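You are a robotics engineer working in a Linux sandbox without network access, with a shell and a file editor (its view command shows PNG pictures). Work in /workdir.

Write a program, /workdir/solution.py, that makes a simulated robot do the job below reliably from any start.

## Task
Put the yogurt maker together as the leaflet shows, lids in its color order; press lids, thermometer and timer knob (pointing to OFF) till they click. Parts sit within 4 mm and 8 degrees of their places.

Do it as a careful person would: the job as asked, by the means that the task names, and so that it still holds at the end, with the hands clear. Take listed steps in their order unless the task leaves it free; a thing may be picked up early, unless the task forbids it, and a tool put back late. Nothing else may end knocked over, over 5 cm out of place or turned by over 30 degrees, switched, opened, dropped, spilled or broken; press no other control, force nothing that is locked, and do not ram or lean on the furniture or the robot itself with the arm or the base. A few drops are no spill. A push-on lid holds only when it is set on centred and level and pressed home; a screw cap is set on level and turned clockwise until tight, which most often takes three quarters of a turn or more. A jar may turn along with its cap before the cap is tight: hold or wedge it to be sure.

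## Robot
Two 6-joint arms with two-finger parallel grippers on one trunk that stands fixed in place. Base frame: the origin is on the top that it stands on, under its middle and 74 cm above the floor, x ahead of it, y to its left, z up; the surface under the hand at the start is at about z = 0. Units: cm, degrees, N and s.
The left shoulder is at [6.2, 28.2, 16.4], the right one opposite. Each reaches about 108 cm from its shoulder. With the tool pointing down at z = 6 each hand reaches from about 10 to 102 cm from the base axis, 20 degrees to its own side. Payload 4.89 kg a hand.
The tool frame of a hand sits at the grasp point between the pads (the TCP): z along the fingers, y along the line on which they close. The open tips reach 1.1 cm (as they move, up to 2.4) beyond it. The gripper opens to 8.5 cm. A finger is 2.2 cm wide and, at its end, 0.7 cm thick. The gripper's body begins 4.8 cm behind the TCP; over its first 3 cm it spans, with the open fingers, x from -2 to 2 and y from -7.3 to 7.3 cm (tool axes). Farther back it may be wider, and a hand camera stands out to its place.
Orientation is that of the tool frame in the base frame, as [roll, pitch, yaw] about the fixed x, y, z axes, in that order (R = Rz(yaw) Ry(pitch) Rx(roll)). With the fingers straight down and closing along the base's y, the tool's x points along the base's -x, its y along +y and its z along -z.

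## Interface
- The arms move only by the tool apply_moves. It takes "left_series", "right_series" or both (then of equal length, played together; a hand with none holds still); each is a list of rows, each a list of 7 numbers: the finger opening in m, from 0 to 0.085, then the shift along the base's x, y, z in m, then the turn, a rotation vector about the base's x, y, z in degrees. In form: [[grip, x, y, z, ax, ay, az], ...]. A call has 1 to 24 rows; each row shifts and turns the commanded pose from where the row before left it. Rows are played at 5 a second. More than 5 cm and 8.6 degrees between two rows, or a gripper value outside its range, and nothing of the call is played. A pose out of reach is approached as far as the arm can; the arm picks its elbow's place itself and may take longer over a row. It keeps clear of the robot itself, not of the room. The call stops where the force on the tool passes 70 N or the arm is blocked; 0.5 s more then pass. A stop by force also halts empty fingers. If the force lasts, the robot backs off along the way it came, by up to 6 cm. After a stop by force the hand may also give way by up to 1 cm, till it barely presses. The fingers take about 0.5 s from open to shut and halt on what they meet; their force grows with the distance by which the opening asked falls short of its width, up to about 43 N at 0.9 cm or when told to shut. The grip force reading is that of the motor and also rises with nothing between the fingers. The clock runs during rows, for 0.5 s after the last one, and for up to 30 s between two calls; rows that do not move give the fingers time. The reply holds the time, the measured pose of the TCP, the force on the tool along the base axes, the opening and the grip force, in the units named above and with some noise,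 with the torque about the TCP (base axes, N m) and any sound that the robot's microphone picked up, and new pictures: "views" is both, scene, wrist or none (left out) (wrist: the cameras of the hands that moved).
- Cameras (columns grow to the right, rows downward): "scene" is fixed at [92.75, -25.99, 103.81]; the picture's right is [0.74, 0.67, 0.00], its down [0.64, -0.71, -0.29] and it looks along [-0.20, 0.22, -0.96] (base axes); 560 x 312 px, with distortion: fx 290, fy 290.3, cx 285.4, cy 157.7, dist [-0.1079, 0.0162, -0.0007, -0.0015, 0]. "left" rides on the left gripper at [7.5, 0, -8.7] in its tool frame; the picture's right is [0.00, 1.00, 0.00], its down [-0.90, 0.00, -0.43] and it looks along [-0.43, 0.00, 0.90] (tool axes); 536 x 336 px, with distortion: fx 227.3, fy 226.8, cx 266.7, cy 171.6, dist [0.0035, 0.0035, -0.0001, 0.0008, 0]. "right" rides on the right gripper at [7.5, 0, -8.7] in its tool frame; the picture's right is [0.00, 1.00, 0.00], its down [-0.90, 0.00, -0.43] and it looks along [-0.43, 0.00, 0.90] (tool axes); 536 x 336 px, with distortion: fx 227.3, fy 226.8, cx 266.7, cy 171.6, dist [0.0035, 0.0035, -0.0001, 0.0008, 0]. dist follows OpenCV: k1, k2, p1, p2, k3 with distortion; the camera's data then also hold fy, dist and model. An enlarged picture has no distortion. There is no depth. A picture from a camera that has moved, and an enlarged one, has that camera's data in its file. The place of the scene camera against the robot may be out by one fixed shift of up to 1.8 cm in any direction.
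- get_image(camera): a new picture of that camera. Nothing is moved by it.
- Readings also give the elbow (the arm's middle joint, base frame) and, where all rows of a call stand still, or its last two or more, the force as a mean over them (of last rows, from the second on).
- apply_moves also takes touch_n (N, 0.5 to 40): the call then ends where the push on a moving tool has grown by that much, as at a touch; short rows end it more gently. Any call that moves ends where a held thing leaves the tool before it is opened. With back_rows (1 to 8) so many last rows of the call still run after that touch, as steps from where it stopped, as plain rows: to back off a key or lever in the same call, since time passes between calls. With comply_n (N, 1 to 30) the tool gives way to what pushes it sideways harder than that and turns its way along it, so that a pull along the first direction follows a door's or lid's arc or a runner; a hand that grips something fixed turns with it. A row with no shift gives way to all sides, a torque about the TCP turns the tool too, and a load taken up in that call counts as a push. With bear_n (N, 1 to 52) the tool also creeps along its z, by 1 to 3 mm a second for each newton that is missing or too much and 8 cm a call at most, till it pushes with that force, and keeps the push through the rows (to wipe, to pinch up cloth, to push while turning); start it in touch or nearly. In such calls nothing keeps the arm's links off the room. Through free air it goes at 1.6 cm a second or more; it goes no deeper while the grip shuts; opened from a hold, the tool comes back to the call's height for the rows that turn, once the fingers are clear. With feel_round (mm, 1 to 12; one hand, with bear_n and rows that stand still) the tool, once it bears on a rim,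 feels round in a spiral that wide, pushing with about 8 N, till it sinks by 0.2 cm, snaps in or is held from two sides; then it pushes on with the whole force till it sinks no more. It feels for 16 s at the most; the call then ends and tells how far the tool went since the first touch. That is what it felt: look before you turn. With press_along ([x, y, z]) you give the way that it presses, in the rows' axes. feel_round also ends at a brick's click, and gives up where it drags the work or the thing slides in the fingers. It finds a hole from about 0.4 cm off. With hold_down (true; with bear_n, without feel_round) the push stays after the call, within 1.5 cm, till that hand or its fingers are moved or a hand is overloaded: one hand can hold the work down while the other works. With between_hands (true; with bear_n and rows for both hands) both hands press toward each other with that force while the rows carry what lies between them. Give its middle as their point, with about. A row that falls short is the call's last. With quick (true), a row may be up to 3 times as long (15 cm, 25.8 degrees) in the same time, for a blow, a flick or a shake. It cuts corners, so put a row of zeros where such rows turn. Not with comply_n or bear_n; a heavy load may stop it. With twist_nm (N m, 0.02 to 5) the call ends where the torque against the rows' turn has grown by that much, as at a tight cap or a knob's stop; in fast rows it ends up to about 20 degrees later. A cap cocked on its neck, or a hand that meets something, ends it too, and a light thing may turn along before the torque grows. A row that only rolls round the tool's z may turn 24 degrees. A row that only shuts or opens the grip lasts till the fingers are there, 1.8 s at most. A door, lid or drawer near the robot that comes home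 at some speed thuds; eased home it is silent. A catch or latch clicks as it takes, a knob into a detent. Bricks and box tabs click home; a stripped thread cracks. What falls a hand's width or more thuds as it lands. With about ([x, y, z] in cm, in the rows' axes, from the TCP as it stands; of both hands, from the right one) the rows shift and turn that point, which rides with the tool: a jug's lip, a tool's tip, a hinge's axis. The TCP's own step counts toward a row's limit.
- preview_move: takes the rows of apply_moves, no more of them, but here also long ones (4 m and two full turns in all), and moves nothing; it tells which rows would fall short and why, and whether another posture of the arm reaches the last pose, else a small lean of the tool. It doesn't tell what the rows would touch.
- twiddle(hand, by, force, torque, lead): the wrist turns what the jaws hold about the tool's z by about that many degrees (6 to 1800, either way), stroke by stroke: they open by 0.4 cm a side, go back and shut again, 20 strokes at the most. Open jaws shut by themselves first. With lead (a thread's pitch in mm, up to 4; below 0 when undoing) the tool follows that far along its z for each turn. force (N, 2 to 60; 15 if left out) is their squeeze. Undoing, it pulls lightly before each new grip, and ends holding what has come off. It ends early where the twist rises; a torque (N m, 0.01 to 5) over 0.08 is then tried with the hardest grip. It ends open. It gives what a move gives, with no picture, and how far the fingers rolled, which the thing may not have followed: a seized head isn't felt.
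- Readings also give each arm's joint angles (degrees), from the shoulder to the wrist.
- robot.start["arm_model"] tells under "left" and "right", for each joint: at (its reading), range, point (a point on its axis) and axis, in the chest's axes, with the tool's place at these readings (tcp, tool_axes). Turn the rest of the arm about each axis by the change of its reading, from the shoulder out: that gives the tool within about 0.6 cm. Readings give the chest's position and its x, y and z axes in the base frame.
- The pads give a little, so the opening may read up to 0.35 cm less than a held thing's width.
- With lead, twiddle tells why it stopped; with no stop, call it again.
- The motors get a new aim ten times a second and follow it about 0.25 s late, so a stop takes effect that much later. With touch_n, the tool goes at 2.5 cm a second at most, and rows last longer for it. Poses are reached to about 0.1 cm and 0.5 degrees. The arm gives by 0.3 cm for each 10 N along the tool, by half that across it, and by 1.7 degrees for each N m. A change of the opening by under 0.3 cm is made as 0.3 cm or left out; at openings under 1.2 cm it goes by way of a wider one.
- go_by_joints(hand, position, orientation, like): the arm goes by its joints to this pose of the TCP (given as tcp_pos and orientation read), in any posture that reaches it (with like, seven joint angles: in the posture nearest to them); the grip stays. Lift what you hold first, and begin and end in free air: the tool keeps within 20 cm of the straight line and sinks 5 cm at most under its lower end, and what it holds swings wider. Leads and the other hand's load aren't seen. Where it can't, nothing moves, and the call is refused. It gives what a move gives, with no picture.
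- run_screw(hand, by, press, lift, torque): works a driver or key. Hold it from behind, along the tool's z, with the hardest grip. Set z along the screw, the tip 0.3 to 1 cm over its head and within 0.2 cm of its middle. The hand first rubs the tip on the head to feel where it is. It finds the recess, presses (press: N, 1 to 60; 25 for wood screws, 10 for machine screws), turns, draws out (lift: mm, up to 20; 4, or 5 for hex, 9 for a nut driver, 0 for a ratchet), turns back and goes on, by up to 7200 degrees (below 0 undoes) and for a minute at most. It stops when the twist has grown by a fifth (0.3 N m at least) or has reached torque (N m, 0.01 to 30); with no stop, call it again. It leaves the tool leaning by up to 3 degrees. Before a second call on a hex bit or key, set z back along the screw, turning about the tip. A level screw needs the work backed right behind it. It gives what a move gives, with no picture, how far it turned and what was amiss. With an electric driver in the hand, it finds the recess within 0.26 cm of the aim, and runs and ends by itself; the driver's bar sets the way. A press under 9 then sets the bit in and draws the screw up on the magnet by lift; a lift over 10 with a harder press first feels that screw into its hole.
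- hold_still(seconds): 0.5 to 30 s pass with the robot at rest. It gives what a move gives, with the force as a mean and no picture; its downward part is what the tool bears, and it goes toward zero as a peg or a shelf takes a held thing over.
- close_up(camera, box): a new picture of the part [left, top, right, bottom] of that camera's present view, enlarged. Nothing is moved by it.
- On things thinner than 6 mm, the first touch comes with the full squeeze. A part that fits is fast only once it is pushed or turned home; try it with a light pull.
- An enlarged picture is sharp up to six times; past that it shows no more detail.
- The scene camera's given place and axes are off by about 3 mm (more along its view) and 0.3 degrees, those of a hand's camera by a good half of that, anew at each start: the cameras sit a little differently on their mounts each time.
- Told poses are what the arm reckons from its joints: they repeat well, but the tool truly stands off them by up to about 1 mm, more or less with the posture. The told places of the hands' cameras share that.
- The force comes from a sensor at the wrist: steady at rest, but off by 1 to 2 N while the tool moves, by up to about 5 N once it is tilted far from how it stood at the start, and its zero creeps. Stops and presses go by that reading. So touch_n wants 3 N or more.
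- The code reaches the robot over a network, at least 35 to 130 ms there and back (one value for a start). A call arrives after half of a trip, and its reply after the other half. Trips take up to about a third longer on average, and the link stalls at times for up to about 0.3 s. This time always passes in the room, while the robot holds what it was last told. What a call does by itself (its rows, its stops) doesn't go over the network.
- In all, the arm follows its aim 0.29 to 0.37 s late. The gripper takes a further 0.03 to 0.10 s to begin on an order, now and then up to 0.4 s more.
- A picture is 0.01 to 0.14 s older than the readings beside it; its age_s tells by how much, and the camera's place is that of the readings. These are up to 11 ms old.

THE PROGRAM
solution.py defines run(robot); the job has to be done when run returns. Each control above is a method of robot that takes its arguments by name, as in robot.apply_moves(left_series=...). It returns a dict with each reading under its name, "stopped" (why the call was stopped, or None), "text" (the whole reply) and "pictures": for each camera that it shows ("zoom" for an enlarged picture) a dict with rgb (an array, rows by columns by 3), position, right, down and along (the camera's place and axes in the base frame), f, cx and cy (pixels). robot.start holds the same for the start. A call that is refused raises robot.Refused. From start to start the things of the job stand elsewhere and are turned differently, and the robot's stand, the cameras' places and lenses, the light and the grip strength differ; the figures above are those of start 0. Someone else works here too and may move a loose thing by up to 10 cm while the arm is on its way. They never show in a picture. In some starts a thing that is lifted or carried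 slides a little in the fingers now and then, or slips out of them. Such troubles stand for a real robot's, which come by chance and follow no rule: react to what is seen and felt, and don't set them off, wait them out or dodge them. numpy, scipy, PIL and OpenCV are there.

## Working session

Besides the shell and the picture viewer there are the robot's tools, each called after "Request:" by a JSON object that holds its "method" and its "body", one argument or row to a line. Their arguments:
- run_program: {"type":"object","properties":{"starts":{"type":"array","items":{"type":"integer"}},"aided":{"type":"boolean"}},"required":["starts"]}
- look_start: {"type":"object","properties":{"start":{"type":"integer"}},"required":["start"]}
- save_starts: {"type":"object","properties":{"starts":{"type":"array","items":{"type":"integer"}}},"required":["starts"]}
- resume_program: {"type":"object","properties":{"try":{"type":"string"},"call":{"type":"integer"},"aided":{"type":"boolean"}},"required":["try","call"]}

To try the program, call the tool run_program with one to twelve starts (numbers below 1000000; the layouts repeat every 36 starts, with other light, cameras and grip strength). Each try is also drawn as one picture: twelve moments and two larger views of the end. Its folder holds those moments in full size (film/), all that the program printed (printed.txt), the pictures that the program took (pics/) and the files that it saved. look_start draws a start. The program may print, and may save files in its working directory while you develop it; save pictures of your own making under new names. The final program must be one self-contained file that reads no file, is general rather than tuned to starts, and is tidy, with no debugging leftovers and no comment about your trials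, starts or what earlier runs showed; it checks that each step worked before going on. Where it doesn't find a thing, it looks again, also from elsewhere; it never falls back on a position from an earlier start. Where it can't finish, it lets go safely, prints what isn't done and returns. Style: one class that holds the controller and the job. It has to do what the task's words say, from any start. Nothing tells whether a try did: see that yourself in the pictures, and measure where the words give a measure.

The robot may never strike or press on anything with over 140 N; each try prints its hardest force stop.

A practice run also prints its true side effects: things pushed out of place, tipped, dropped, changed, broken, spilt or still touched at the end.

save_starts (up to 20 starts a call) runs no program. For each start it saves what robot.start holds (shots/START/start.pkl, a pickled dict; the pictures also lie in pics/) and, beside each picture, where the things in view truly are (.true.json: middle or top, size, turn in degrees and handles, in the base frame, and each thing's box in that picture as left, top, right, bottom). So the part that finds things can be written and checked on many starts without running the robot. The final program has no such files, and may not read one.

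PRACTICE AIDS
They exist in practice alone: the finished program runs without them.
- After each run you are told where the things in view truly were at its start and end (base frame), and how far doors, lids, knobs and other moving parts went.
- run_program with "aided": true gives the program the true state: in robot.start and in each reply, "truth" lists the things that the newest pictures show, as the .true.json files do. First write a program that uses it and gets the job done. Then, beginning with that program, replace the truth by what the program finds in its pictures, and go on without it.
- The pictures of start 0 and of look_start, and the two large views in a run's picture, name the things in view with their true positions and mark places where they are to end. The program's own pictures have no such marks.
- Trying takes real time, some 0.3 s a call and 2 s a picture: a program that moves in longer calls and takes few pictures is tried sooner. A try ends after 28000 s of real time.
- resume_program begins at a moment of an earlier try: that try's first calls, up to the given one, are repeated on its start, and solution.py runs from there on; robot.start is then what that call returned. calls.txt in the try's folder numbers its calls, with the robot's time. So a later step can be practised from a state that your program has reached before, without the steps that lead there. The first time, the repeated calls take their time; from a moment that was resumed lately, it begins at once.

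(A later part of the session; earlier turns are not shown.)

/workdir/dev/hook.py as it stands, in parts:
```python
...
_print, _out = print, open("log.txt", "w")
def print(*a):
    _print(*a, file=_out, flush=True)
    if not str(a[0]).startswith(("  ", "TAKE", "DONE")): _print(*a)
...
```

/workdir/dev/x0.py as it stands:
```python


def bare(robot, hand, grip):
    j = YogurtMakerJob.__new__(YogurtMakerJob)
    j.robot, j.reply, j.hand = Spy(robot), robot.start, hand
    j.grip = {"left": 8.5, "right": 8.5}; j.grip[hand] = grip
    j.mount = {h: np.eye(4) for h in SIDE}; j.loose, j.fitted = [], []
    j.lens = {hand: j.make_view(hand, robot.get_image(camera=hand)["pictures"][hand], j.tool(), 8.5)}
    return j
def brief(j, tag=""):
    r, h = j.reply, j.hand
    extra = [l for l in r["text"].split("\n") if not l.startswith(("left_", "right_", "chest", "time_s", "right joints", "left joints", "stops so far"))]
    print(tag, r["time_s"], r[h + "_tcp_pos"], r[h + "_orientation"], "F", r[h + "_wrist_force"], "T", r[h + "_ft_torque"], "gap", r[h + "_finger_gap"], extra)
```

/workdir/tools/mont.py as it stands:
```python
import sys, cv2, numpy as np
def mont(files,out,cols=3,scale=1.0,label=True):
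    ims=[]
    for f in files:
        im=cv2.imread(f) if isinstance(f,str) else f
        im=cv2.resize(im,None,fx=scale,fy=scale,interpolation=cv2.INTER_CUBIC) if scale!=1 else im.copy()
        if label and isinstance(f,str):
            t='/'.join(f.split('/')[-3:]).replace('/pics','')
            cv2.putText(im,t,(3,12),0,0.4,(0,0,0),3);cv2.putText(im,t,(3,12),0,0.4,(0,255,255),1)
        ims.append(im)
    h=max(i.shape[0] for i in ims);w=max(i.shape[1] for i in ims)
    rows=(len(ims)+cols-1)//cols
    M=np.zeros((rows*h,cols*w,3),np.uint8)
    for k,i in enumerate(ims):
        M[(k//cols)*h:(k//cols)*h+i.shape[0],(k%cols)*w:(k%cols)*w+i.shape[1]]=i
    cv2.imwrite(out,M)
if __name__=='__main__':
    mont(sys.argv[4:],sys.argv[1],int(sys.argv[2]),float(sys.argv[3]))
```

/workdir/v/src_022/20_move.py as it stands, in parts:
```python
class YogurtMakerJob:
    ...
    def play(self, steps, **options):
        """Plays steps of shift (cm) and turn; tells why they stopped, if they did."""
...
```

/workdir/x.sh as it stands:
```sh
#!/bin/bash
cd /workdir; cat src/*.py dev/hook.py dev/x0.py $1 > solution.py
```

```bash
cd /workdir; cp -r src v/src_022; sed -n '/TAKE knob/,/DONE knob/p' runs/022_start12/log.txt | cut -c1-170; grep -B9 -A16 "STOP c149" runs/022_start12/log.txt | cut -c1-170;  grep -B5 -A12 "STOP c228" runs/022_start12/log.txt | cut -c1-170; sed -n '148,151p;226,230p' runs/022_start12/calls.txt | cut -c1-250; grep -h "cover" runs/022_start17/log.txt | head -4 | cut -c1-170
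```

```text
TAKE knob c26 t=59.0 yaw 87 lean 0 room 1.93
  #12 c29 take knob at [ 72.49 -54.33   0.5 ] yaw -17.3 tilt 0.0 m0.94 s1.00 
  #13 c37 take knob at [ 72.38 -54.39   0.5 ] yaw -16.6 tilt 0.0 m0.87 s0.68 
  gap 2.68 held [-0.02  0.06  2.7 ]
  #14 c40 check_load knob at [77.63 -2.73  9.59] yaw -93.9 tilt 0.4 m0.25 s0.72 
  #14 c40 check_load knob at [77.58 -2.78 10.15] yaw -88.2 tilt 0.4 m0.98 s0.67 
  #14 c40 check_load knob at [77.57 -2.79 10.15] yaw -89.0 tilt 1.2 m0.97 s0.67 
SLID knob c40 [-0.06  0.03 -0.56] [-0.    0.    1.06] gap 2.68
  #15 c41 find_seat base at [ 63.77 -11.94  -0.  ] yaw 92.9 tilt 0.0 m1.00 s0.54 err [ 0.02  0.07 -0.05] yaw -0.1 truetilt 0
  #16 c42 find_seat shaft at [74.16 -3.97  4.  ] yaw -87.1 tilt 0.0 m1.00 s1.00 
  #17 c45 check_load knob at [74.17 -3.97  5.53] yaw -86.8 tilt 0.1 m1.00 s0.66 
  load [ 0.03  0.01 -0.  ] [ 0.   -0.   -0.38] gap 2.68
STOP c48 88.4 stopped in row 8 (right hand): the force on the tool passed its limit at 70 N (the readings are from after the stop); the commanded pose is now the measured
  c48 sink left 0.31 F [0.3, 0.7, 0.1] T [-0.1, 0.02, 0.0]
  #18 c51 put knob at [73.96 -4.    4.31] yaw -87.7 tilt 0.0 m0.88 s1.00 
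  c54 feel in press left 0.51 F [0.1, 0.5, 0.6]
  HEARD 101.7 ['heard: snap']
  c60 press peak 17.3 dz -0.43 snapped True
DONE knob c60 t=104.0 in base [  7.41 -10.58   3.88]
  #39 c134 put jar at [ 68.01 -18.88   2.22] yaw 93.1 tilt 0.0 m0.78 s1.00 err [0.01 0.12 0.02] yaw 0.1 truetilt 0
DONE jar c134 t=204.4 in base [-7.2  -3.92  2.22]
  #40 c136 search-sight jar at [ 66.35 -39.93   0.5 ] yaw 0.0 tilt 0.0 m0.98 s0.00 err [-0.05  0.07  0.  ] yaw -92.0 truetilt 0
  #40 c136 sight jar at [ 66.36 -39.97   0.5 ] yaw 0.0 tilt 0.0 m0.86 s1.00 err [-0.04  0.03  0.  ] yaw -92.0 truetilt 0
  #40 c136 sight jar at [ 66.37 -39.98   0.46] yaw 0.0 tilt 0.0 m0.86 s1.00 err [-0.03  0.02 -0.04] yaw -92.0 truetilt 0
TAKE jar c136 t=207.1 yaw -40 lean 0 room 1.38
  #41 c139 take jar at [ 66.3  -39.95   0.5 ] yaw 0.0 tilt 0.0 m0.95 s1.00 err [-0.1   0.05  0.  ] yaw -92.0 truetilt 0
  #42 c147 take jar at [ 66.29 -40.03   0.5 ] yaw 0.0 tilt 0.0 m0.82 s0.78 err [-0.01  0.07  0.  ] yaw -93.0 truetilt 0
  gap 4.68 held [-0.04  0.05  5.97]
STOP c149 224.5 stopped in row 6 (right hand): the held thing left the tool; the commanded pose is now the measured one
Trying again: the jar slipped out of the fingers
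  #43 c153 search-sight jar at [ 63.34 -37.35  11.08] yaw 0.0 tilt 0.0 m0.01 s0.00 err [-2.86  2.85 10.58] yaw -96.0 truetilt 0
  #43 c153 sight jar at [ 63.36 -37.27  11.08] yaw 0.0 tilt 0.0 m0.16 s1.00 err [-2.84  2.93 10.58] yaw -96.0 truetilt 0
  #43 c153 sight jar at [ 63.34 -37.29  11.09] yaw 0.0 tilt 0.0 m0.16 s1.00 err [-2.86  2.91 10.59] yaw -96.0 truetilt 0
NOT SIGHTED jar c153
  #45 c157 search-survey jar at [ 66.73 -47.89   0.5 ] yaw 0.0 tilt 0.0 m0.97 s0.00 err [0.03 0.01 0.  ] yaw -92.0 truetilt 0
  #45 c157 search-survey jar at [ 66.23 -40.02   0.5 ] yaw 0.0 tilt 0.0 m0.97 s0.00 err [0.03 0.18 0.  ] yaw -96.0 truetilt 0
  #45 c157 search-survey jar at [ 74.35 -39.64   0.5 ] yaw 0.0 tilt 0.0 m0.96 s0.00 err [0.05 0.06 0.  ] yaw -92.0 truetilt 0
  #45 c157 search-survey jar at [ 74.6  -47.52   0.5 ] yaw 0.0 tilt 0.0 m0.92 s0.00 err [0.   0.08 0.  ] yaw -92.0 truetilt 0
  #46 c159 search-check_base base at [ 63.73 -11.89  -0.  ] yaw 93.0 tilt 0.0 m0.25 s0.00 err [-0.03  0.12 -0.05] yaw 0.0 truetilt 0
  #46 c159 check_base base at [ 63.71 -11.92  -0.  ] yaw 93.0 tilt 0.0 m0.94 s0.79 err [-0.04  0.09 -0.05] yaw -0.0 truetilt 0
  #46 c159 check_base base at [ 63.71 -11.92   0.  ] yaw 93.0 tilt 0.0 m0.94 s0.79 err [-0.04  0.09 -0.05] yaw -0.0 truetilt 0
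  #47 c161 search-sight jar at [ 66.23 -40.14   0.5 ] yaw 0.0 tilt 0.0 m0.98 s0.00 err [0.03 0.06 0.  ] yaw -96.0 truetilt 0
  #47 c161 sight jar at [ 66.24 -40.09   0.5 ] yaw 0.0 tilt 0.0 m0.86 s1.00 err [0.04 0.11 0.  ] yaw -96.0 truetilt 0
  #47 c161 sight jar at [ 66.24 -40.1    0.49] yaw 0.0 tilt 0.0 m0.86 s1.00 err [ 0.04  0.1  -0.01] yaw -96.0 truetilt 0
TAKE jar c161 t=240.6 yaw -40 lean 0 room 1.42
  #61 c216 sight jar at [ 66.7  -47.85   0.48] yaw 0.0 tilt 0.0 m0.86 s1.00 err [-0.    0.05 -0.02] yaw -92.0 truetilt 0
TAKE jar c216 t=314.1 yaw 0 lean 0 room 3.66
  #62 c219 take jar at [ 66.73 -47.87   0.5 ] yaw 0.0 tilt 0.0 m0.92 s1.00 err [0.03 0.03 0.  ] yaw -92.0 truetilt 0
  #63 c226 take jar at [ 66.64 -47.84   0.5 ] yaw 0.0 tilt 0.0 m0.80 s0.81 err [-0.06  0.06  0.  ] yaw -93.0 truetilt 0
  gap 4.8 held [0.12 0.07 6.01]
STOP c228 330.2 stopped in row 5 (right hand): the held thing left the tool; the commanded pose is now the measured one
Trying again: the jar slipped out of the fingers
  #64 c232 search-sight jar at [ 68.33 -46.82  10.97] yaw 0.0 tilt 0.0 m-0.03 s0.00 err [-6.27  0.78 10.47] yaw -92.0 truetilt 0
  #64 c232 sight jar at [ 68.12 -47.18  10.97] yaw 0.0 tilt 0.0 m0.22 s1.00 err [-6.48  0.42 10.47] yaw -92.0 truetilt 0
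  #64 c232 sight jar at [ 68.   -47.2   10.78] yaw 0.0 tilt 0.0 m0.21 s1.00 err [-6.6   0.4  10.28] yaw -92.0 truetilt 0
NOT SIGHTED jar c232
  #66 c236 search-survey jar at [ 74.59 -47.55   0.5 ] yaw 0.0 tilt 0.0 m0.91 s0.00 err [-0.01  0.05  0.  ] yaw -92.0 truetilt 0
  #66 c236 search-survey jar at [ 73.09 -22.55   0.5 ] yaw 0.0 tilt 0.0 m0.26 s0.00 err [ 5.09 -3.55 -1.7 ] yaw -93.0 truetilt 0
  #67 c238 search-check_base base at [ 63.71 -11.92   0.  ] yaw 93.0 tilt 0.0 m0.47 s0.00 err [-0.04  0.09 -0.05] yaw 0.0 truetilt 0
  #67 c238 check_base base at [ 63.71 -11.89   0.  ] yaw 93.0 tilt 0.0 m0.78 s0.84 err [-0.04  0.12 -0.05] yaw -0.0 truetilt 0
  #67 c238 check_base base at [ 63.71 -11.89   0.  ] yaw 93.0 tilt 0.0 m0.78 s0.84 err [-0.04  0.12 -0.05] yaw -0.0 truetilt 0
  #68 c240 search-sight jar at [ 74.59 -47.55   0.5 ] yaw 0.0 tilt 0.0 m0.97 s0.00 err [-0.01  0.05  0.  ] yaw -92.0 truetilt 0
  #68 c240 sight jar at [ 74.6  -47.54   0.5 ] yaw 0.0 tilt 0.0 m0.88 s1.00 err [-0.    0.06  0.  ] yaw -92.0 truetilt 0
148 222.8 s apply_moves
149 224.5 s apply_moves
150 226.0 s apply_moves
151 227.2 s apply_moves
226 327.3 s close_up
227 329.0 s apply_moves
228 330.2 s apply_moves
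229 331.6 s apply_moves
230 332.8 s apply_moves
  #69 c232 search-survey cover at [40.32 37.08  0.5 ] yaw 97.5 tilt 0.0 m0.42 s0.00 err [ 0.92  0.08 -0.05] yaw 7.5 truetilt 0
  #116 c438 search-survey cover at [40.44 36.95  0.5 ] yaw 95.0 tilt 0.0 m0.46 s0.00 err [ 0.74 -0.05 -0.05] yaw 5.0 truetilt 0
Trying again: no cover is in sight
  #121 c451 search-survey cover at [40.44 36.95  0.5 ] yaw 95.0 tilt 0.0 m0.46 s0.00 err [ 0.74 -0.05 -0.05] yaw 5.0 truetilt 0
```

View /workdir/runs/022_start17/film.png

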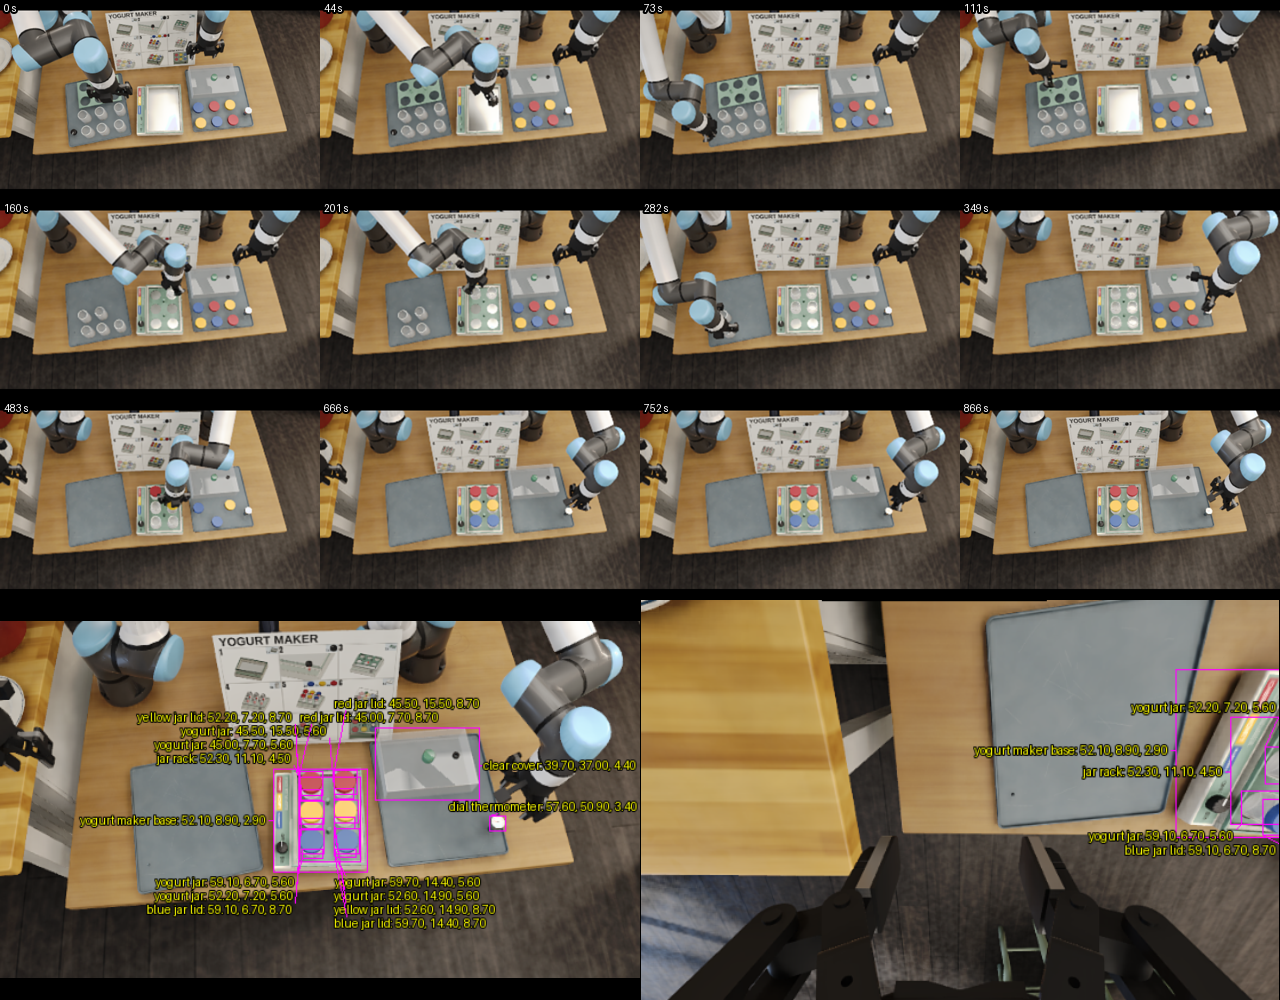

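```bash
cd /workdir && ls runs/022_start17/film; cat > dev/x3.py <<'E'

def run(robot):
    robot.hold_still(seconds=20)
E
./x.sh dev/x3.py; python3 - <<'E'
import cv2,glob,numpy as np
f=sorted(glob.glob('runs/022_start17/film/*.png')); print([ (x.split('/')[-1],cv2.imread(x).shape) for x in f][:3])
ims=[cv2.imread(x) for x in (f[0],f[11])]
h,w=ims[0].shape[:2]
cv2.imwrite('v/a.png',np.hstack([cv2.resize(i[:int(h*.6),int(w*.25):int(w*.85)],(780,440),interpolation=cv2.INTER_CUBIC) for i in ims]))
E
```

```text
00_0s.png
01_44s.png
02_73s.png
03_111s.png
04_160s.png
05_201s.png
06_282s.png
07_349s.png
08_483s.png
09_666s.png
10_752s.png
11_866s.png
[('00_0s.png', (400, 640, 3)), ('01_44s.png', (400, 640, 3)), ('02_73s.png', (400, 640, 3))]
```

Request:
{"method": "run_program", "body": {
  "starts": [17],
  "aided": true
}}

```text
start 17: the program ran to its end; ended at 21 s after 1 calls; force stops 0; side effects: none; picture: runs/023_start17/film.png
truly, at the start (base frame, cm): yogurt maker base middle [52.0, 8.9, 2.9], turned -4.0 degrees; jar rack middle [39.5, -20.3, 2.8], turned 97.0 degrees; yogurt jar middle [60.4, -24.7, 3.9], turned 10.0 degrees; yogurt jar middle [52.9, -26.5, 3.9], turned 97.0 degrees; yogurt jar middle [59.8, -17.7, 3.9], turned 97.0 degrees; yogurt jar middle [51.9, -18.7, 3.9], turned 97.0 degrees; yogurt jar middle [58.8, -9.9, 3.9], turned 97.0 degrees; yogurt jar middle [50.7, -9.8, 3.9], turned 24.0 degrees; clear cover middle [39.3, 37.0, 4.4], turned 90.0 degrees; red jar lid middle [52.2, 36.0, 1.1], turned 90.0 degrees; red jar lid middle [60.0, 44.0, 1.1], turned 90.0 degrees; yellow jar lid middle [60.0, 28.0, 1.1], turned 90.0 degrees; yellow jar lid middle [52.2, 44.0, 1.1], turned 90.0 degrees; blue jar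 lid middle [60.0, 36.0, 1.1], turned 90.0 degrees; blue jar lid middle [52.2, 28.0, 1.1], turned 90.0 degrees; dial thermometer middle [57.3, 50.8, 3.4], turned 90.0 degrees
truly, at the end (base frame, cm): yogurt maker base middle [52.0, 8.9, 2.9], turned -4.0 degrees; jar rack middle [39.5, -20.3, 2.8], turned 97.0 degrees; yogurt jar middle [60.4, -24.7, 3.9], turned 10.0 degrees; yogurt jar middle [52.9, -26.5, 3.9], turned 97.0 degrees; yogurt jar middle [59.8, -17.7, 3.9], turned 97.0 degrees; yogurt jar middle [51.9, -18.7, 3.9], turned 97.0 degrees; yogurt jar middle [58.8, -9.9, 3.9], turned 97.0 degrees; yogurt jar middle [50.7, -9.8, 3.9], turned 24.0 degrees; clear cover middle [39.3, 37.0, 4.4], turned 90.0 degrees; red jar lid middle [52.2, 36.0, 1.1], turned 90.0 degrees; red jar lid middle [60.0, 44.0, 1.1], turned 90.0 degrees; yellow jar lid middle [60.0, 28.0, 1.1], turned 90.0 degrees; yellow jar lid middle [52.2, 44.0, 1.1], turned 90.0 degrees; blue jar lid middle [60.0, 36.0, 1.1], turned 90.0 degrees; blue jar lid middle [52.2, 28.0, 1.1], turned 90.0 degrees; dial thermometer middle [57.3, 50.8, 3.4], turned 90.0 degrees
```

View /workdir/v/a.png

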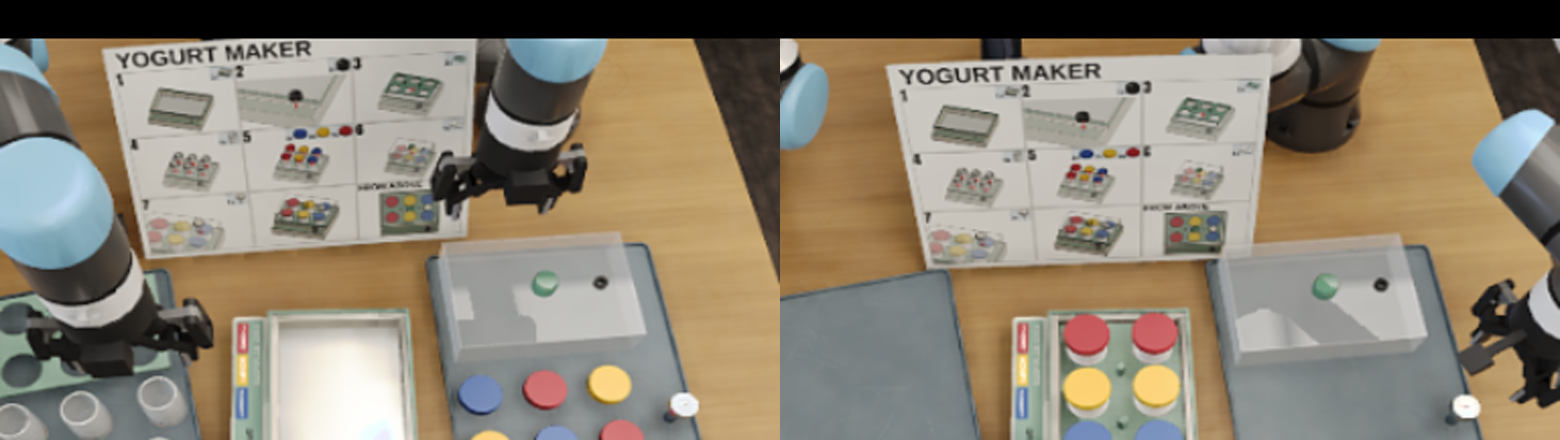

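```bash
cd /workdir && cat > tools/leaf.py <<'E'
import cv2,glob,sys,numpy as np
sift=cv2.SIFT_create(contrastThreshold=0.01)
def feats(im):
    g=cv2.resize(cv2.cvtColor(im,cv2.COLOR_BGR2GRAY),None,fx=3,fy=3,interpolation=cv2.INTER_CUBIC); return sift.detectAndCompute(g,None)
ref=cv2.imread('runs/022_start17/film/00_0s.png'); m=np.zeros(ref.shape[:2],np.uint8)
Q=np.float32([[212,28],[392,20],[388,128],[232,140]])
k0,d0=feats(ref); keep=[i for i,k in enumerate(k0) if cv2.pointPolygonTest(Q,(k.pt[0]/3,k.pt[1]/3),False)>0]
k0=[k0[i] for i in keep]; d0=d0[keep]
def corners(f):
    k,d=feats(cv2.imread(f)); M=[a for a,b in cv2.BFMatcher().knnMatch(d0,d,k=2) if a.distance<.8*b.distance]
    if len(M)<8: return None
    H,inl=cv2.findHomography(np.float32([k0[a.queryIdx].pt for a in M])/3,np.float32([k[a.trainIdx].pt for a in M])/3,cv2.RANSAC,1.0)
    return cv2.perspectiveTransform(Q[None],H)[0] if H is not None and inl.sum()>25 else None
for r in sys.argv[1:]:
    f=sorted(glob.glob(r+'/film/*.png')); C=[corners(x) for x in f]; ok=[c for c in C if c is not None]
    print(r[5:], ' '.join('-' if c is None else f"{np.linalg.norm((c-ok[0])[2:],axis=1).max()/3.9:.1f}" for c in C))
E
python3 tools/leaf.py runs/021_start* runs/022_start*; python3 tools/mont.py v/a.png 3 0.8 runs/022_start12/film/00* runs/022_start12/film/11* runs/022_start1/film/00* runs/022_start1/film/11* runs/022_start15/film/00* runs/022_start15/film/11*
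```

```text
021_start0 0.0 - - - 0.1 - - 0.3 0.6 0.1 0.1 0.1
021_start2 0.0 0.1 0.8 0.2 0.1 0.1 0.3 0.3 0.1 0.0 0.1 0.0
021_start3 0.0 - 3.5 3.6 3.5 3.7 3.5 3.5 3.5 3.5 3.4 3.5
021_start35 0.0 0.2 - - - - 0.2 0.3 0.2 0.2 0.2 0.1
022_start1 0.0 - 1.9 1.6 1.5 1.7 1.7 1.6 1.6 1.8 1.7 1.7
022_start12 0.0 0.1 0.1 0.4 0.2 0.1 0.3 0.3 0.1 0.4 0.1 0.0
022_start15 0.0 1.8 1.7 1.7 1.7 1.7 1.7 1.7 2.1 2.3 - 2.2
022_start17 0.0 2.6 2.5 2.4 3.2 2.5 2.9 2.5 2.6 2.8 2.9 3.0
022_start2 0.0 - 0.9 0.9 0.7 0.3 0.1 0.2 0.1 0.1 0.1 0.1
022_start24 0.0 - 1.5 - 1.9 1.6 1.6 1.6 1.5 1.5 1.1 1.7
022_start35 0.0 - - 0.3 - 0.1 0.2 - 0.2 0.3 0.4 0.1
022_start9 0.0 - 0.2 0.1 0.2 0.1 0.4 0.1 - 0.1 0.2 0.3
```

View /workdir/v/a.png

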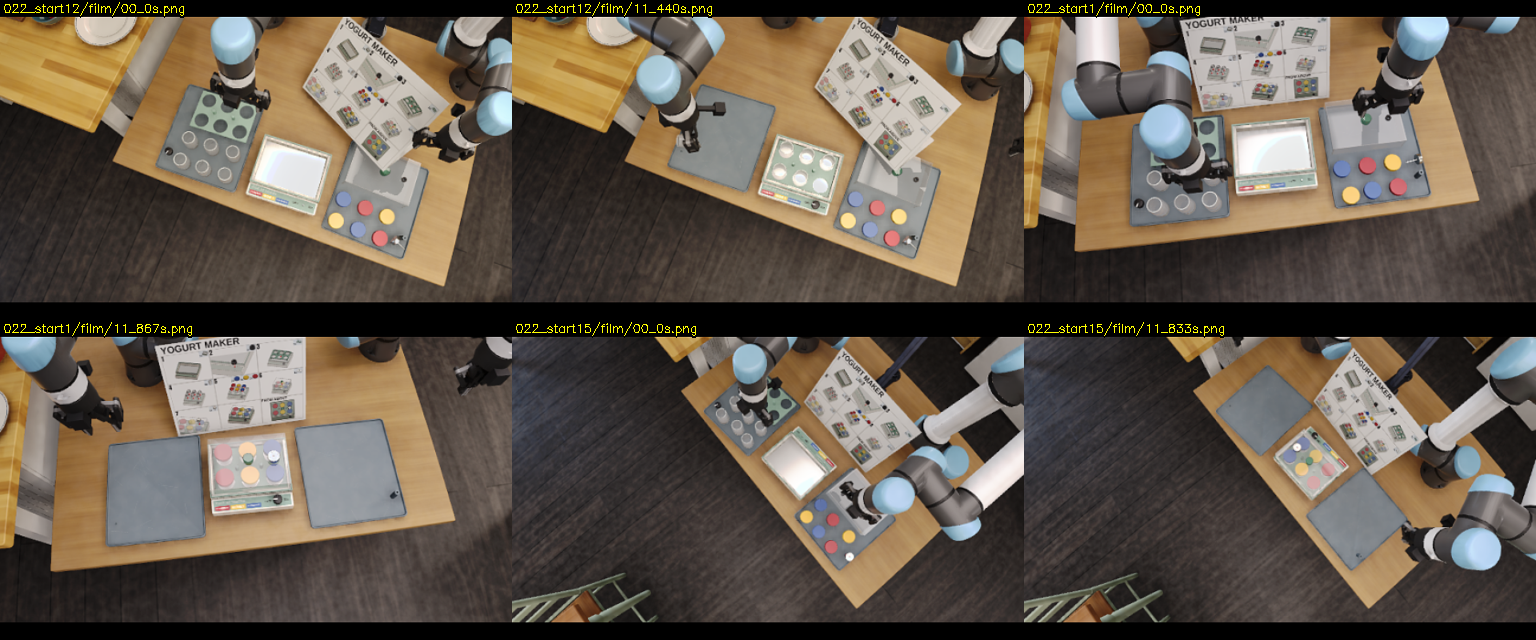

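```bash
cd /workdir
cat > dev/x4.py <<'E'

def run(robot):
    j = bare(robot, "right", 1.7); j.load = None; j.snapped = False
    for k in range(14):
        j.play([[0, 0, -0.15, 0, 0, 0]], touch_n=4); r = j.reply
        _print(r["right_tcp_pos"], r["right_wrist_force"], r["right_ft_torque"], r["right_finger_gap"], (r["stopped"] or "")[:70])
        if r["stopped"]: break
E
./x.sh dev/x4.py
```

```text
(no output)
```

Request:
{"method": "resume_program", "body": {
  "try": "022_start12",
  "call": 47
}}

```text
start 12: the program ran to its end; ended at 95 s after 11 calls; force stops 1, the hardest at 70 N; side effects: yog knob is still touched; picture: runs/024_start12/film.png
truly, at the start (base frame, cm): yogurt maker base middle [65.9, -11.9, 2.9], turned 93.0 degrees; jar rack middle [53.9, -40.7, 2.8], turned 93.0 degrees; yogurt jar middle [74.6, -47.6, 3.9], turned 93.0 degrees; yogurt jar middle [66.7, -47.9, 3.9], turned 93.0 degrees; yogurt jar middle [74.3, -39.7, 3.9], turned 93.0 degrees; yogurt jar middle [66.4, -40.0, 3.9], turned 93.0 degrees; yogurt jar middle [73.9, -31.8, 3.9], turned 93.0 degrees; yogurt jar middle [66.0, -32.2, 3.9], turned 93.0 degrees; clear cover middle [54.3, 17.8, 4.4], turned 88.0 degrees; red jar lid middle [67.1, 16.5, 1.1], turned 88.0 degrees; red jar lid middle [75.1, 24.3, 1.1], turned 88.0 degrees; yellow jar lid middle [74.7, 8.3, 1.1], turned 88.0 degrees; yellow jar lid middle [67.3, 24.5, 1.1], turned 88.0 degrees; blue jar lid middle [74.9, 16.3, 1.1], turned 88.0 degrees; blue jar lid middle [66.9, 8.5, 1.1], turned 88.0 degrees; dial thermometer middle [74.9, 30.9, 2.2], turned 154.0 degrees
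truly, at the end (base frame, cm): yogurt maker base middle [65.8, -11.9, 2.9], turned 93.0 degrees; jar rack middle [53.9, -40.7, 2.8], turned 92.0 degrees; yogurt jar middle [74.6, -47.6, 3.9], turned 92.0 degrees; yogurt jar middle [66.7, -47.9, 3.9], turned 92.0 degrees; yogurt jar middle [74.3, -39.7, 3.9], turned 92.0 degrees; yogurt jar middle [66.4, -40.0, 3.9], turned 92.0 degrees; yogurt jar middle [73.9, -31.8, 3.9], turned 92.0 degrees; yogurt jar middle [66.0, -32.2, 3.9], turned 92.0 degrees; clear cover middle [54.3, 17.8, 4.4], turned 88.0 degrees; red jar lid middle [67.1, 16.5, 1.1], turned 88.0 degrees; red jar lid middle [75.1, 24.3, 1.1], turned 88.0 degrees; yellow jar lid middle [74.7, 8.3, 1.1], turned 88.0 degrees; yellow jar lid middle [67.3, 24.5, 1.1], turned 88.0 degrees; blue jar lid middle [74.9, 16.3, 1.1], turned 88.0 degrees; blue jar lid middle [66.9, 8.5, 1.1], turned 88.0 degrees; dial thermometer middle [74.9, 30.9, 2.2], turned 154.0 degrees
[74.13, -4.09, 7.57] [0.2, 0.2, -0.4] [-0.02, 0.01, 0.01] 2.68 
[74.12, -4.09, 7.47] [-0.2, 0.2, -0.1] [-0.02, -0.05, 0.01] 2.68 
[74.13, -4.07, 7.23] [-0.2, 0.2, -0.5] [-0.03, -0.04, 0.01] 2.68 
[74.14, -4.09, 7.13] [0.3, 0.2, -0.3] [-0.04, 0.03, 0.01] 2.68 
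[74.14, -4.08, 6.93] [0.1, 0.4, -0.4] [-0.06, 0.01, 0.0] 2.68 
[74.13, -4.09, 6.84] [0.1, 0.3, -0.4] [-0.04, 0.0, 0.0] 2.68 
[74.14, -4.08, 6.64] [0.0, 0.1, -0.3] [-0.01, -0.01, 0.01] 2.68 
[74.13, -4.09, 6.52] [0.0, 0.2, -0.1] [-0.03, -0.01, 0.01] 2.68 
[74.13, -4.1, 6.38] [0.2, 0.1, 0.2] [-0.02, 0.02, 0.01] 2.68 
STOP c10 94.8 stopped in row 1 (right hand): the force on the tool passed its limit at 70 N (the readings are from after the stop); the commanded pose is now the measured one
[74.09, -4.06, 6.61] [-1.9, -1.9, 2.5] [-0.11, 0.05, 0.01] 2.68 stopped in row 1 (right hand): the force on the tool passed its limit
```

```bash
cd /workdir && wc -l src/*.py && cat src/10_head.py src/20_move.py
```

```text
  133 src/10_head.py
  120 src/20_move.py
  149 src/30_shapes.py
  229 src/40_sight.py
  190 src/45_find.py
  286 src/50_job.py
 1107 total
"""Puts the yogurt maker together: knob, rack, jars, lids, cover, thermometer.

The hand cameras find each part by its known outline. A held part is measured in
the fingers and its seat is measured below it before the part is set down.
Lengths are in cm, angles in degrees, poses are 4 x 4 matrices.
"""
from types import SimpleNamespace

import cv2
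import numpy as np
from scipy.ndimage import gaussian_filter1d
from scipy.optimize import least_squares
from scipy.spatial.transform import Rotation

UP = np.array([0.0, 0.0, 1.0])
SIDE = {"left": 1, "right": -1}
OTHER = {"left": "right", "right": "left"}
CAMERA = np.array([7.5, 0.0, -8.7])

# The base's frame has its origin under the middle of the well, with x to the
# right and y to the back for someone who faces the panel.
TRAY_Z, WELL_Z, PANEL_Z, LEDGE_Z, RIM_Z = 0.5, 2.2, 4.0, 5.0, 5.7
SHAFT = (7.45, -10.8)
LABELS = {"red": (-11.0, -6.65), "yellow": (-6.42, -2.07), "blue": (-1.83, 2.53)}
PANEL_EDGES = [((a + 0.3, -10.9, b - 0.3, -10.9), (0, 1), colour) for colour, (a, b) in LABELS.items()] + [
    ((-11, -12.1, -11, -11.2), (-1, 0), "red"), ((2.53, -12.1, 2.53, -11.2), (1, 0), "blue"),
    ((-11, -9.1, 11, -9.1), (0, 1), "dark"), ((3, -12.41, 11, -12.41), (0, -1), "dark"),
    ((-11.4, -10.8, -11.4, -9.3), (-1, 0), "dark"), ((11.4, -12.2, 11.4, -9.3), (1, 0), "dark")]
HOLES = [(x, y) for x in (-7.2, 0.0, 7.2) for y in (3.9, -3.9)]
PIN_R, SHAFT_H = 0.2, 0.9
HOLE_R, PLATE_H, POST_H = 2.54, 2.21, 4.6
KNOB_R, KNOB_H = 1.37, 1.75
JAR_R, JAR_H, MOUTH_R = 2.4, 6.8, 2.063
BODY_R, FOOT_0, FOOT_F = 2.1, 0.41, 0.32
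BEAD_R, PLATE_T = 0.093, 0.28
LID_R, LID_H, LID_SINK = 2.63, 1.24, 0.9
COVER_H, HANDLE_R, HANDLE_H = 5.55, 1.44, 7.65
GROMMET_X, GROMMET_R, GROMMET_H = 7.2, 0.88, 6.0
HEAD_R, HEAD_H, STEM_R, STEM_L, NEEDLE_AT = 1.7, 1.26, 0.16, 3.75, 166.0
HOLDER_R, HOLDER_H, BORE_R = 0.8, 4.3, 0.255

# Width between the pads, opening, and heights of the finger tips and of the part's top.
GRASP = {"knob": (2.7, 4.2, 0.35, KNOB_H), "rack": (2.7, 5.4, 1.1, PLATE_H),
         "jar": (4.8, 6.3, JAR_H - 3.0, JAR_H), "cover": (2.9, 5.0, COVER_H + 0.45, HANDLE_H),
         "thermometer": (3.4, 5.0, -1.1, 0.0), **{c: (5.3, 6.6, 0.25, LID_H) for c in LABELS}}
STOCK = {"right": {"knob": 1, "rack": 1, "jar": 6},
         "left": {"cover": 1, **{colour: 2 for colour in LABELS}, "thermometer": 1, "holder": 1}}
# How far a part overlaps what it goes onto, and which part has a socket how far below its seat.
ENTRY = {"knob": SHAFT_H, "rack": RIM_Z - WELL_Z, "jar": PLATE_H, "cover": RIM_Z - LEDGE_Z, "thermometer": STEM_L,
         **{colour: 1.0 for colour in LABELS}}
# How far above its seat a part may come to rest, where that is not 0.5.
SLACK = {"cover": 0.25, "thermometer": 2.9}
SOCKET = {"knob": ("shaft", 0.0), "thermometer": ("grommet", HEAD_H)}
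ROUND, LARGE, SNAPS = ("jar", *LABELS), ("rack", "cover"), ("knob", "thermometer", *LABELS)
# How far the turn of a part is searched about a guess.
SPIN = {"base": 2, "rack": 2, "cover": 2, "knob": 10, "thermometer": 8}
# The share of an outline that has to be found.
MATCH = 0.48
STILL, WRIST_RANGE = [0.0] * 6, 165.0

# What is more inside an edge than outside it, as weights of red, green, blue.
TINT = {"any": (0, 0, 0), "light": (0.33, 0.34, 0.33),
        "dark": (-0.33, -0.34, -0.33), "green": (-1, 1, 0), "red": (0.7, -0.7, 0),
        "yellow": (0.4, 0.4, -0.8), "blue": (-0.5, -0.5, 1)}


def turn(axis, angle):
    return Rotation.from_euler(axis, angle, degrees=True).as_matrix()


def frame(position=(0, 0, 0), rotation=None, yaw=0.0):
    pose = np.eye(4)
    pose[:3, :3] = turn("z", yaw) if rotation is None else rotation
    pose[:3, 3] = position
    return pose


def carry(pose, points):
    return np.asarray(points, float) @ pose[:3, :3].T + pose[:3, 3]


def heading(vector):
    return float(np.degrees(np.arctan2(vector[1], vector[0])))


def wrap(angle):
    return (angle + 180.0) % 360.0 - 180.0


def tilt(pose):
    return float(np.degrees(np.arccos(np.clip(pose[2, 2], -1, 1))))


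def apart(a, b):
    """The level distance between two poses."""
    return float(np.linalg.norm(a[:2, 3] - b[:2, 3]))


def ramp(x, low, high):
    return np.clip((x - low) / (high - low), 0, 1)


def downward(yaw):
    """The tool's rotation with the fingers straight down; at 0 the camera is on the robot's side."""
    return turn("z", yaw) @ np.diag([-1.0, 1.0, -1.0])


def leaning(yaw, lean):
    """The tool's rotation with the wrist leant away from the camera's side."""
    return turn("z", yaw) @ turn("y", lean) @ downward(0)


def tip_reach(gap):
    """How far the finger tips stand beyond the TCP at an opening."""
    return float(np.interp(gap, [0, 3, 5, 6.5, 8.5], [2.42, 2.36, 2.1, 1.77, 1.08]))


def lifted(pose, height):
    return frame((0, 0, height)) @ pose


def backed(tool, distance):
    return tool @ frame((0, 0, -distance))


def nudged(pose, step, axes, pivot):
    """A pose after a step of shift and turn, given in some axes, about a pivot."""
    spin = Rotation.from_rotvec(axes @ step[3:], degrees=True).as_matrix()
    return frame(pivot + axes @ step[:3] - spin @ pivot, spin) @ pose


def inverse(pose):
    return np.linalg.inv(pose)


class YogurtMakerJob:
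    """Controller and job. A step that fails raises RuntimeError and is tried again."""

    def __init__(self, robot):
        self.robot, self.reply, self.hand = robot, robot.start, "right"
        self.grip = {hand: 8.5 for hand in SIDE}
        self.mount = {hand: np.eye(4) for hand in SIDE}
        self.lens = {hand: self.make_view(hand, robot.start["pictures"][hand], self.tool(hand), 8.5) for hand in SIDE}
        self.base = SimpleNamespace(kind="base", pose=frame((57, 0, 0)))
        self.loose, self.fitted, self.emptied = [], [], []
        self.load, self.snapped = None, False

    @staticmethod
    def need(value, trouble):
        if value is None or value is False or value is np.False_:
            raise RuntimeError(trouble)
        return value

    # ---------------------------------------------------------------- moving

    def tool(self, hand=None):
        hand = hand or self.hand
        return frame(self.reply[hand + "_tcp_pos"], turn("xyz", self.reply[hand + "_orientation"]))

    def gap(self):
        return self.reply[self.hand + "_finger_gap"]

    def force(self):
        return self.reply[self.hand + "_wrist_force"][2]

    def play(self, steps, **options):
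        """Plays steps of shift (cm) and turn; tells why they stopped, if they did."""
        rows = [[self.grip[self.hand] / 100, *(float(x) / 100 for x in step[:3]), *map(float, step[3:])]
                for step in steps]
        for first in range(0, len(rows), 24):
            self.reply = self.robot.apply_moves(**{self.hand + "_series": rows[first:first + 24]}, **options)
            self.snapped |= any(line.startswith("heard") and ("snap" in line or "click" in line)
                                for line in self.reply["text"].splitlines())
            if self.load and self.gap() < max(self.load.width - 0.6, 0.4 * self.load.width):
                part, part.pose, self.load = self.load.part, self.tool() @ self.load.held, None
                raise RuntimeError(f"the {part.kind} slipped out of the fingers")
            if self.reply["stopped"]:
                break
        return self.reply["stopped"]

    def yaw(self, pose):
        """The yaw of a tool pose, within the turn that the working hand's wrist can make."""
        middle = -15 * SIDE[self.hand]
        return wrap(heading(pose[:3, 1]) - 90 - middle) + middle

    def strain(self, pose):
        """By how much the wrist would have to turn past its range for a tool pose."""
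        ahead, inward = pose[0, 3] - 6.2, 42 - SIDE[self.hand] * pose[1, 3]
        swing = np.degrees(np.arctan2(inward, ahead) - np.arcsin(min(1, 13.3 / np.hypot(ahead, inward))))
        return max(0.0, abs(swing + SIDE[self.hand] * self.yaw(pose)) - WRIST_RANGE)

    def steps(self, start, end, pace):
        """A straight way between two poses that keeps the wrist within its range."""
        yaw, shift = self.yaw(start), end[:3, 3] - start[:3, 3]
        spin = self.yaw(end) - yaw
        first = turn("z", -yaw) @ start[:3, :3]
        lean = Rotation.from_matrix(turn("z", -yaw - spin) @ end[:3, :3] @ first.T).as_rotvec(degrees=True)
        count = int(max(np.linalg.norm(shift) / pace, np.hypot(spin, np.linalg.norm(lean)) / 8)) + 1
        way = [Rotation.from_euler("z", yaw + t * spin, degrees=True) * Rotation.from_rotvec(t * lean, degrees=True)
               for t in np.linspace(0, 1, count + 1)]
        return [[*shift / count, *(b * a.inv()).as_rotvec(degrees=True)] for a, b in zip(way, way[1:])]

    def go(self, *poses, pace=4.0):
        """Moves through free air by way of some poses."""
        steps = []
        for start, end in zip((self.tool(), *poses), poses):
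            steps += self.steps(start, end, pace) + [STILL]
        stopped = self.play(steps)
        self.need(not stopped, f"the arm was stopped: {stopped}")
        self.need(np.linalg.norm(self.tool()[:3, 3] - poses[-1][:3, 3]) < 1.0, "a pose is out of reach")

    def feel(self, goal, force=4.0, pace=0.3):
        """Moves to a pose unless something is touched on the way; tells how much of the way is left."""
        way = goal[:3, 3] - self.tool()[:3, 3]
        self.play(self.steps(self.tool(), goal, pace), touch_n=force)
        return float((goal[:3, 3] - self.tool()[:3, 3]) @ way / max(np.linalg.norm(way), 1e-6))

    def settle(self, goal):
        """Takes out the error that a move has left; the joints make no turns of under half a degree."""
        for _ in range(5):
            step = np.sum(self.steps(self.tool(), goal, 4.0), 0)
            step[3:] *= np.abs(step[3:]) > 0.28
            if np.linalg.norm(step[:3] * (1, 1, 0.4)) < 0.05 and not step[3:].any():
                break
            count = int(max(np.linalg.norm(step[:3]), np.linalg.norm(step[3:]) / 4)) + 1
            self.play([step / count] * count + [STILL])

    def above(self, tool):
        """A tool pose, raised if need be till the fingers and their load clear all parts."""
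        lowest = tool[2, 3] - 3.0
        if self.load:
            lowest = min(lowest, carry(tool @ self.load.held, self.hull(self.load.part.kind))[:, 2].min())
        top = self.obstacles(self.load and self.load.part)[:, 2].max()
        return lifted(tool, max(0.0, max(top, TRAY_Z + JAR_H) + 2.0 - lowest))

    def travel(self, goal):
        """Goes to a pose: up, across above everything, and down by feel."""
        self.go(self.above(self.tool()), self.above(goal))
        if self.tool()[2, 3] > goal[2, 3] + 0.3:
            self.need(self.feel(goal, 5.0, 0.45) < 0.3, "something is in the hand's way")

    def fingers(self, opening):
        self.grip[self.hand] = float(np.clip(opening, 0, 8.5))
        self.play([STILL] * 3)

    def park(self):
        self.travel(frame((48, 42 * SIDE[self.hand], 36), downward(0)))

    def use(self, hand):
        """Makes a hand the working one, with the other out of its way."""
        if hand != self.hand:
            self.park()
            self.hand = hand
```

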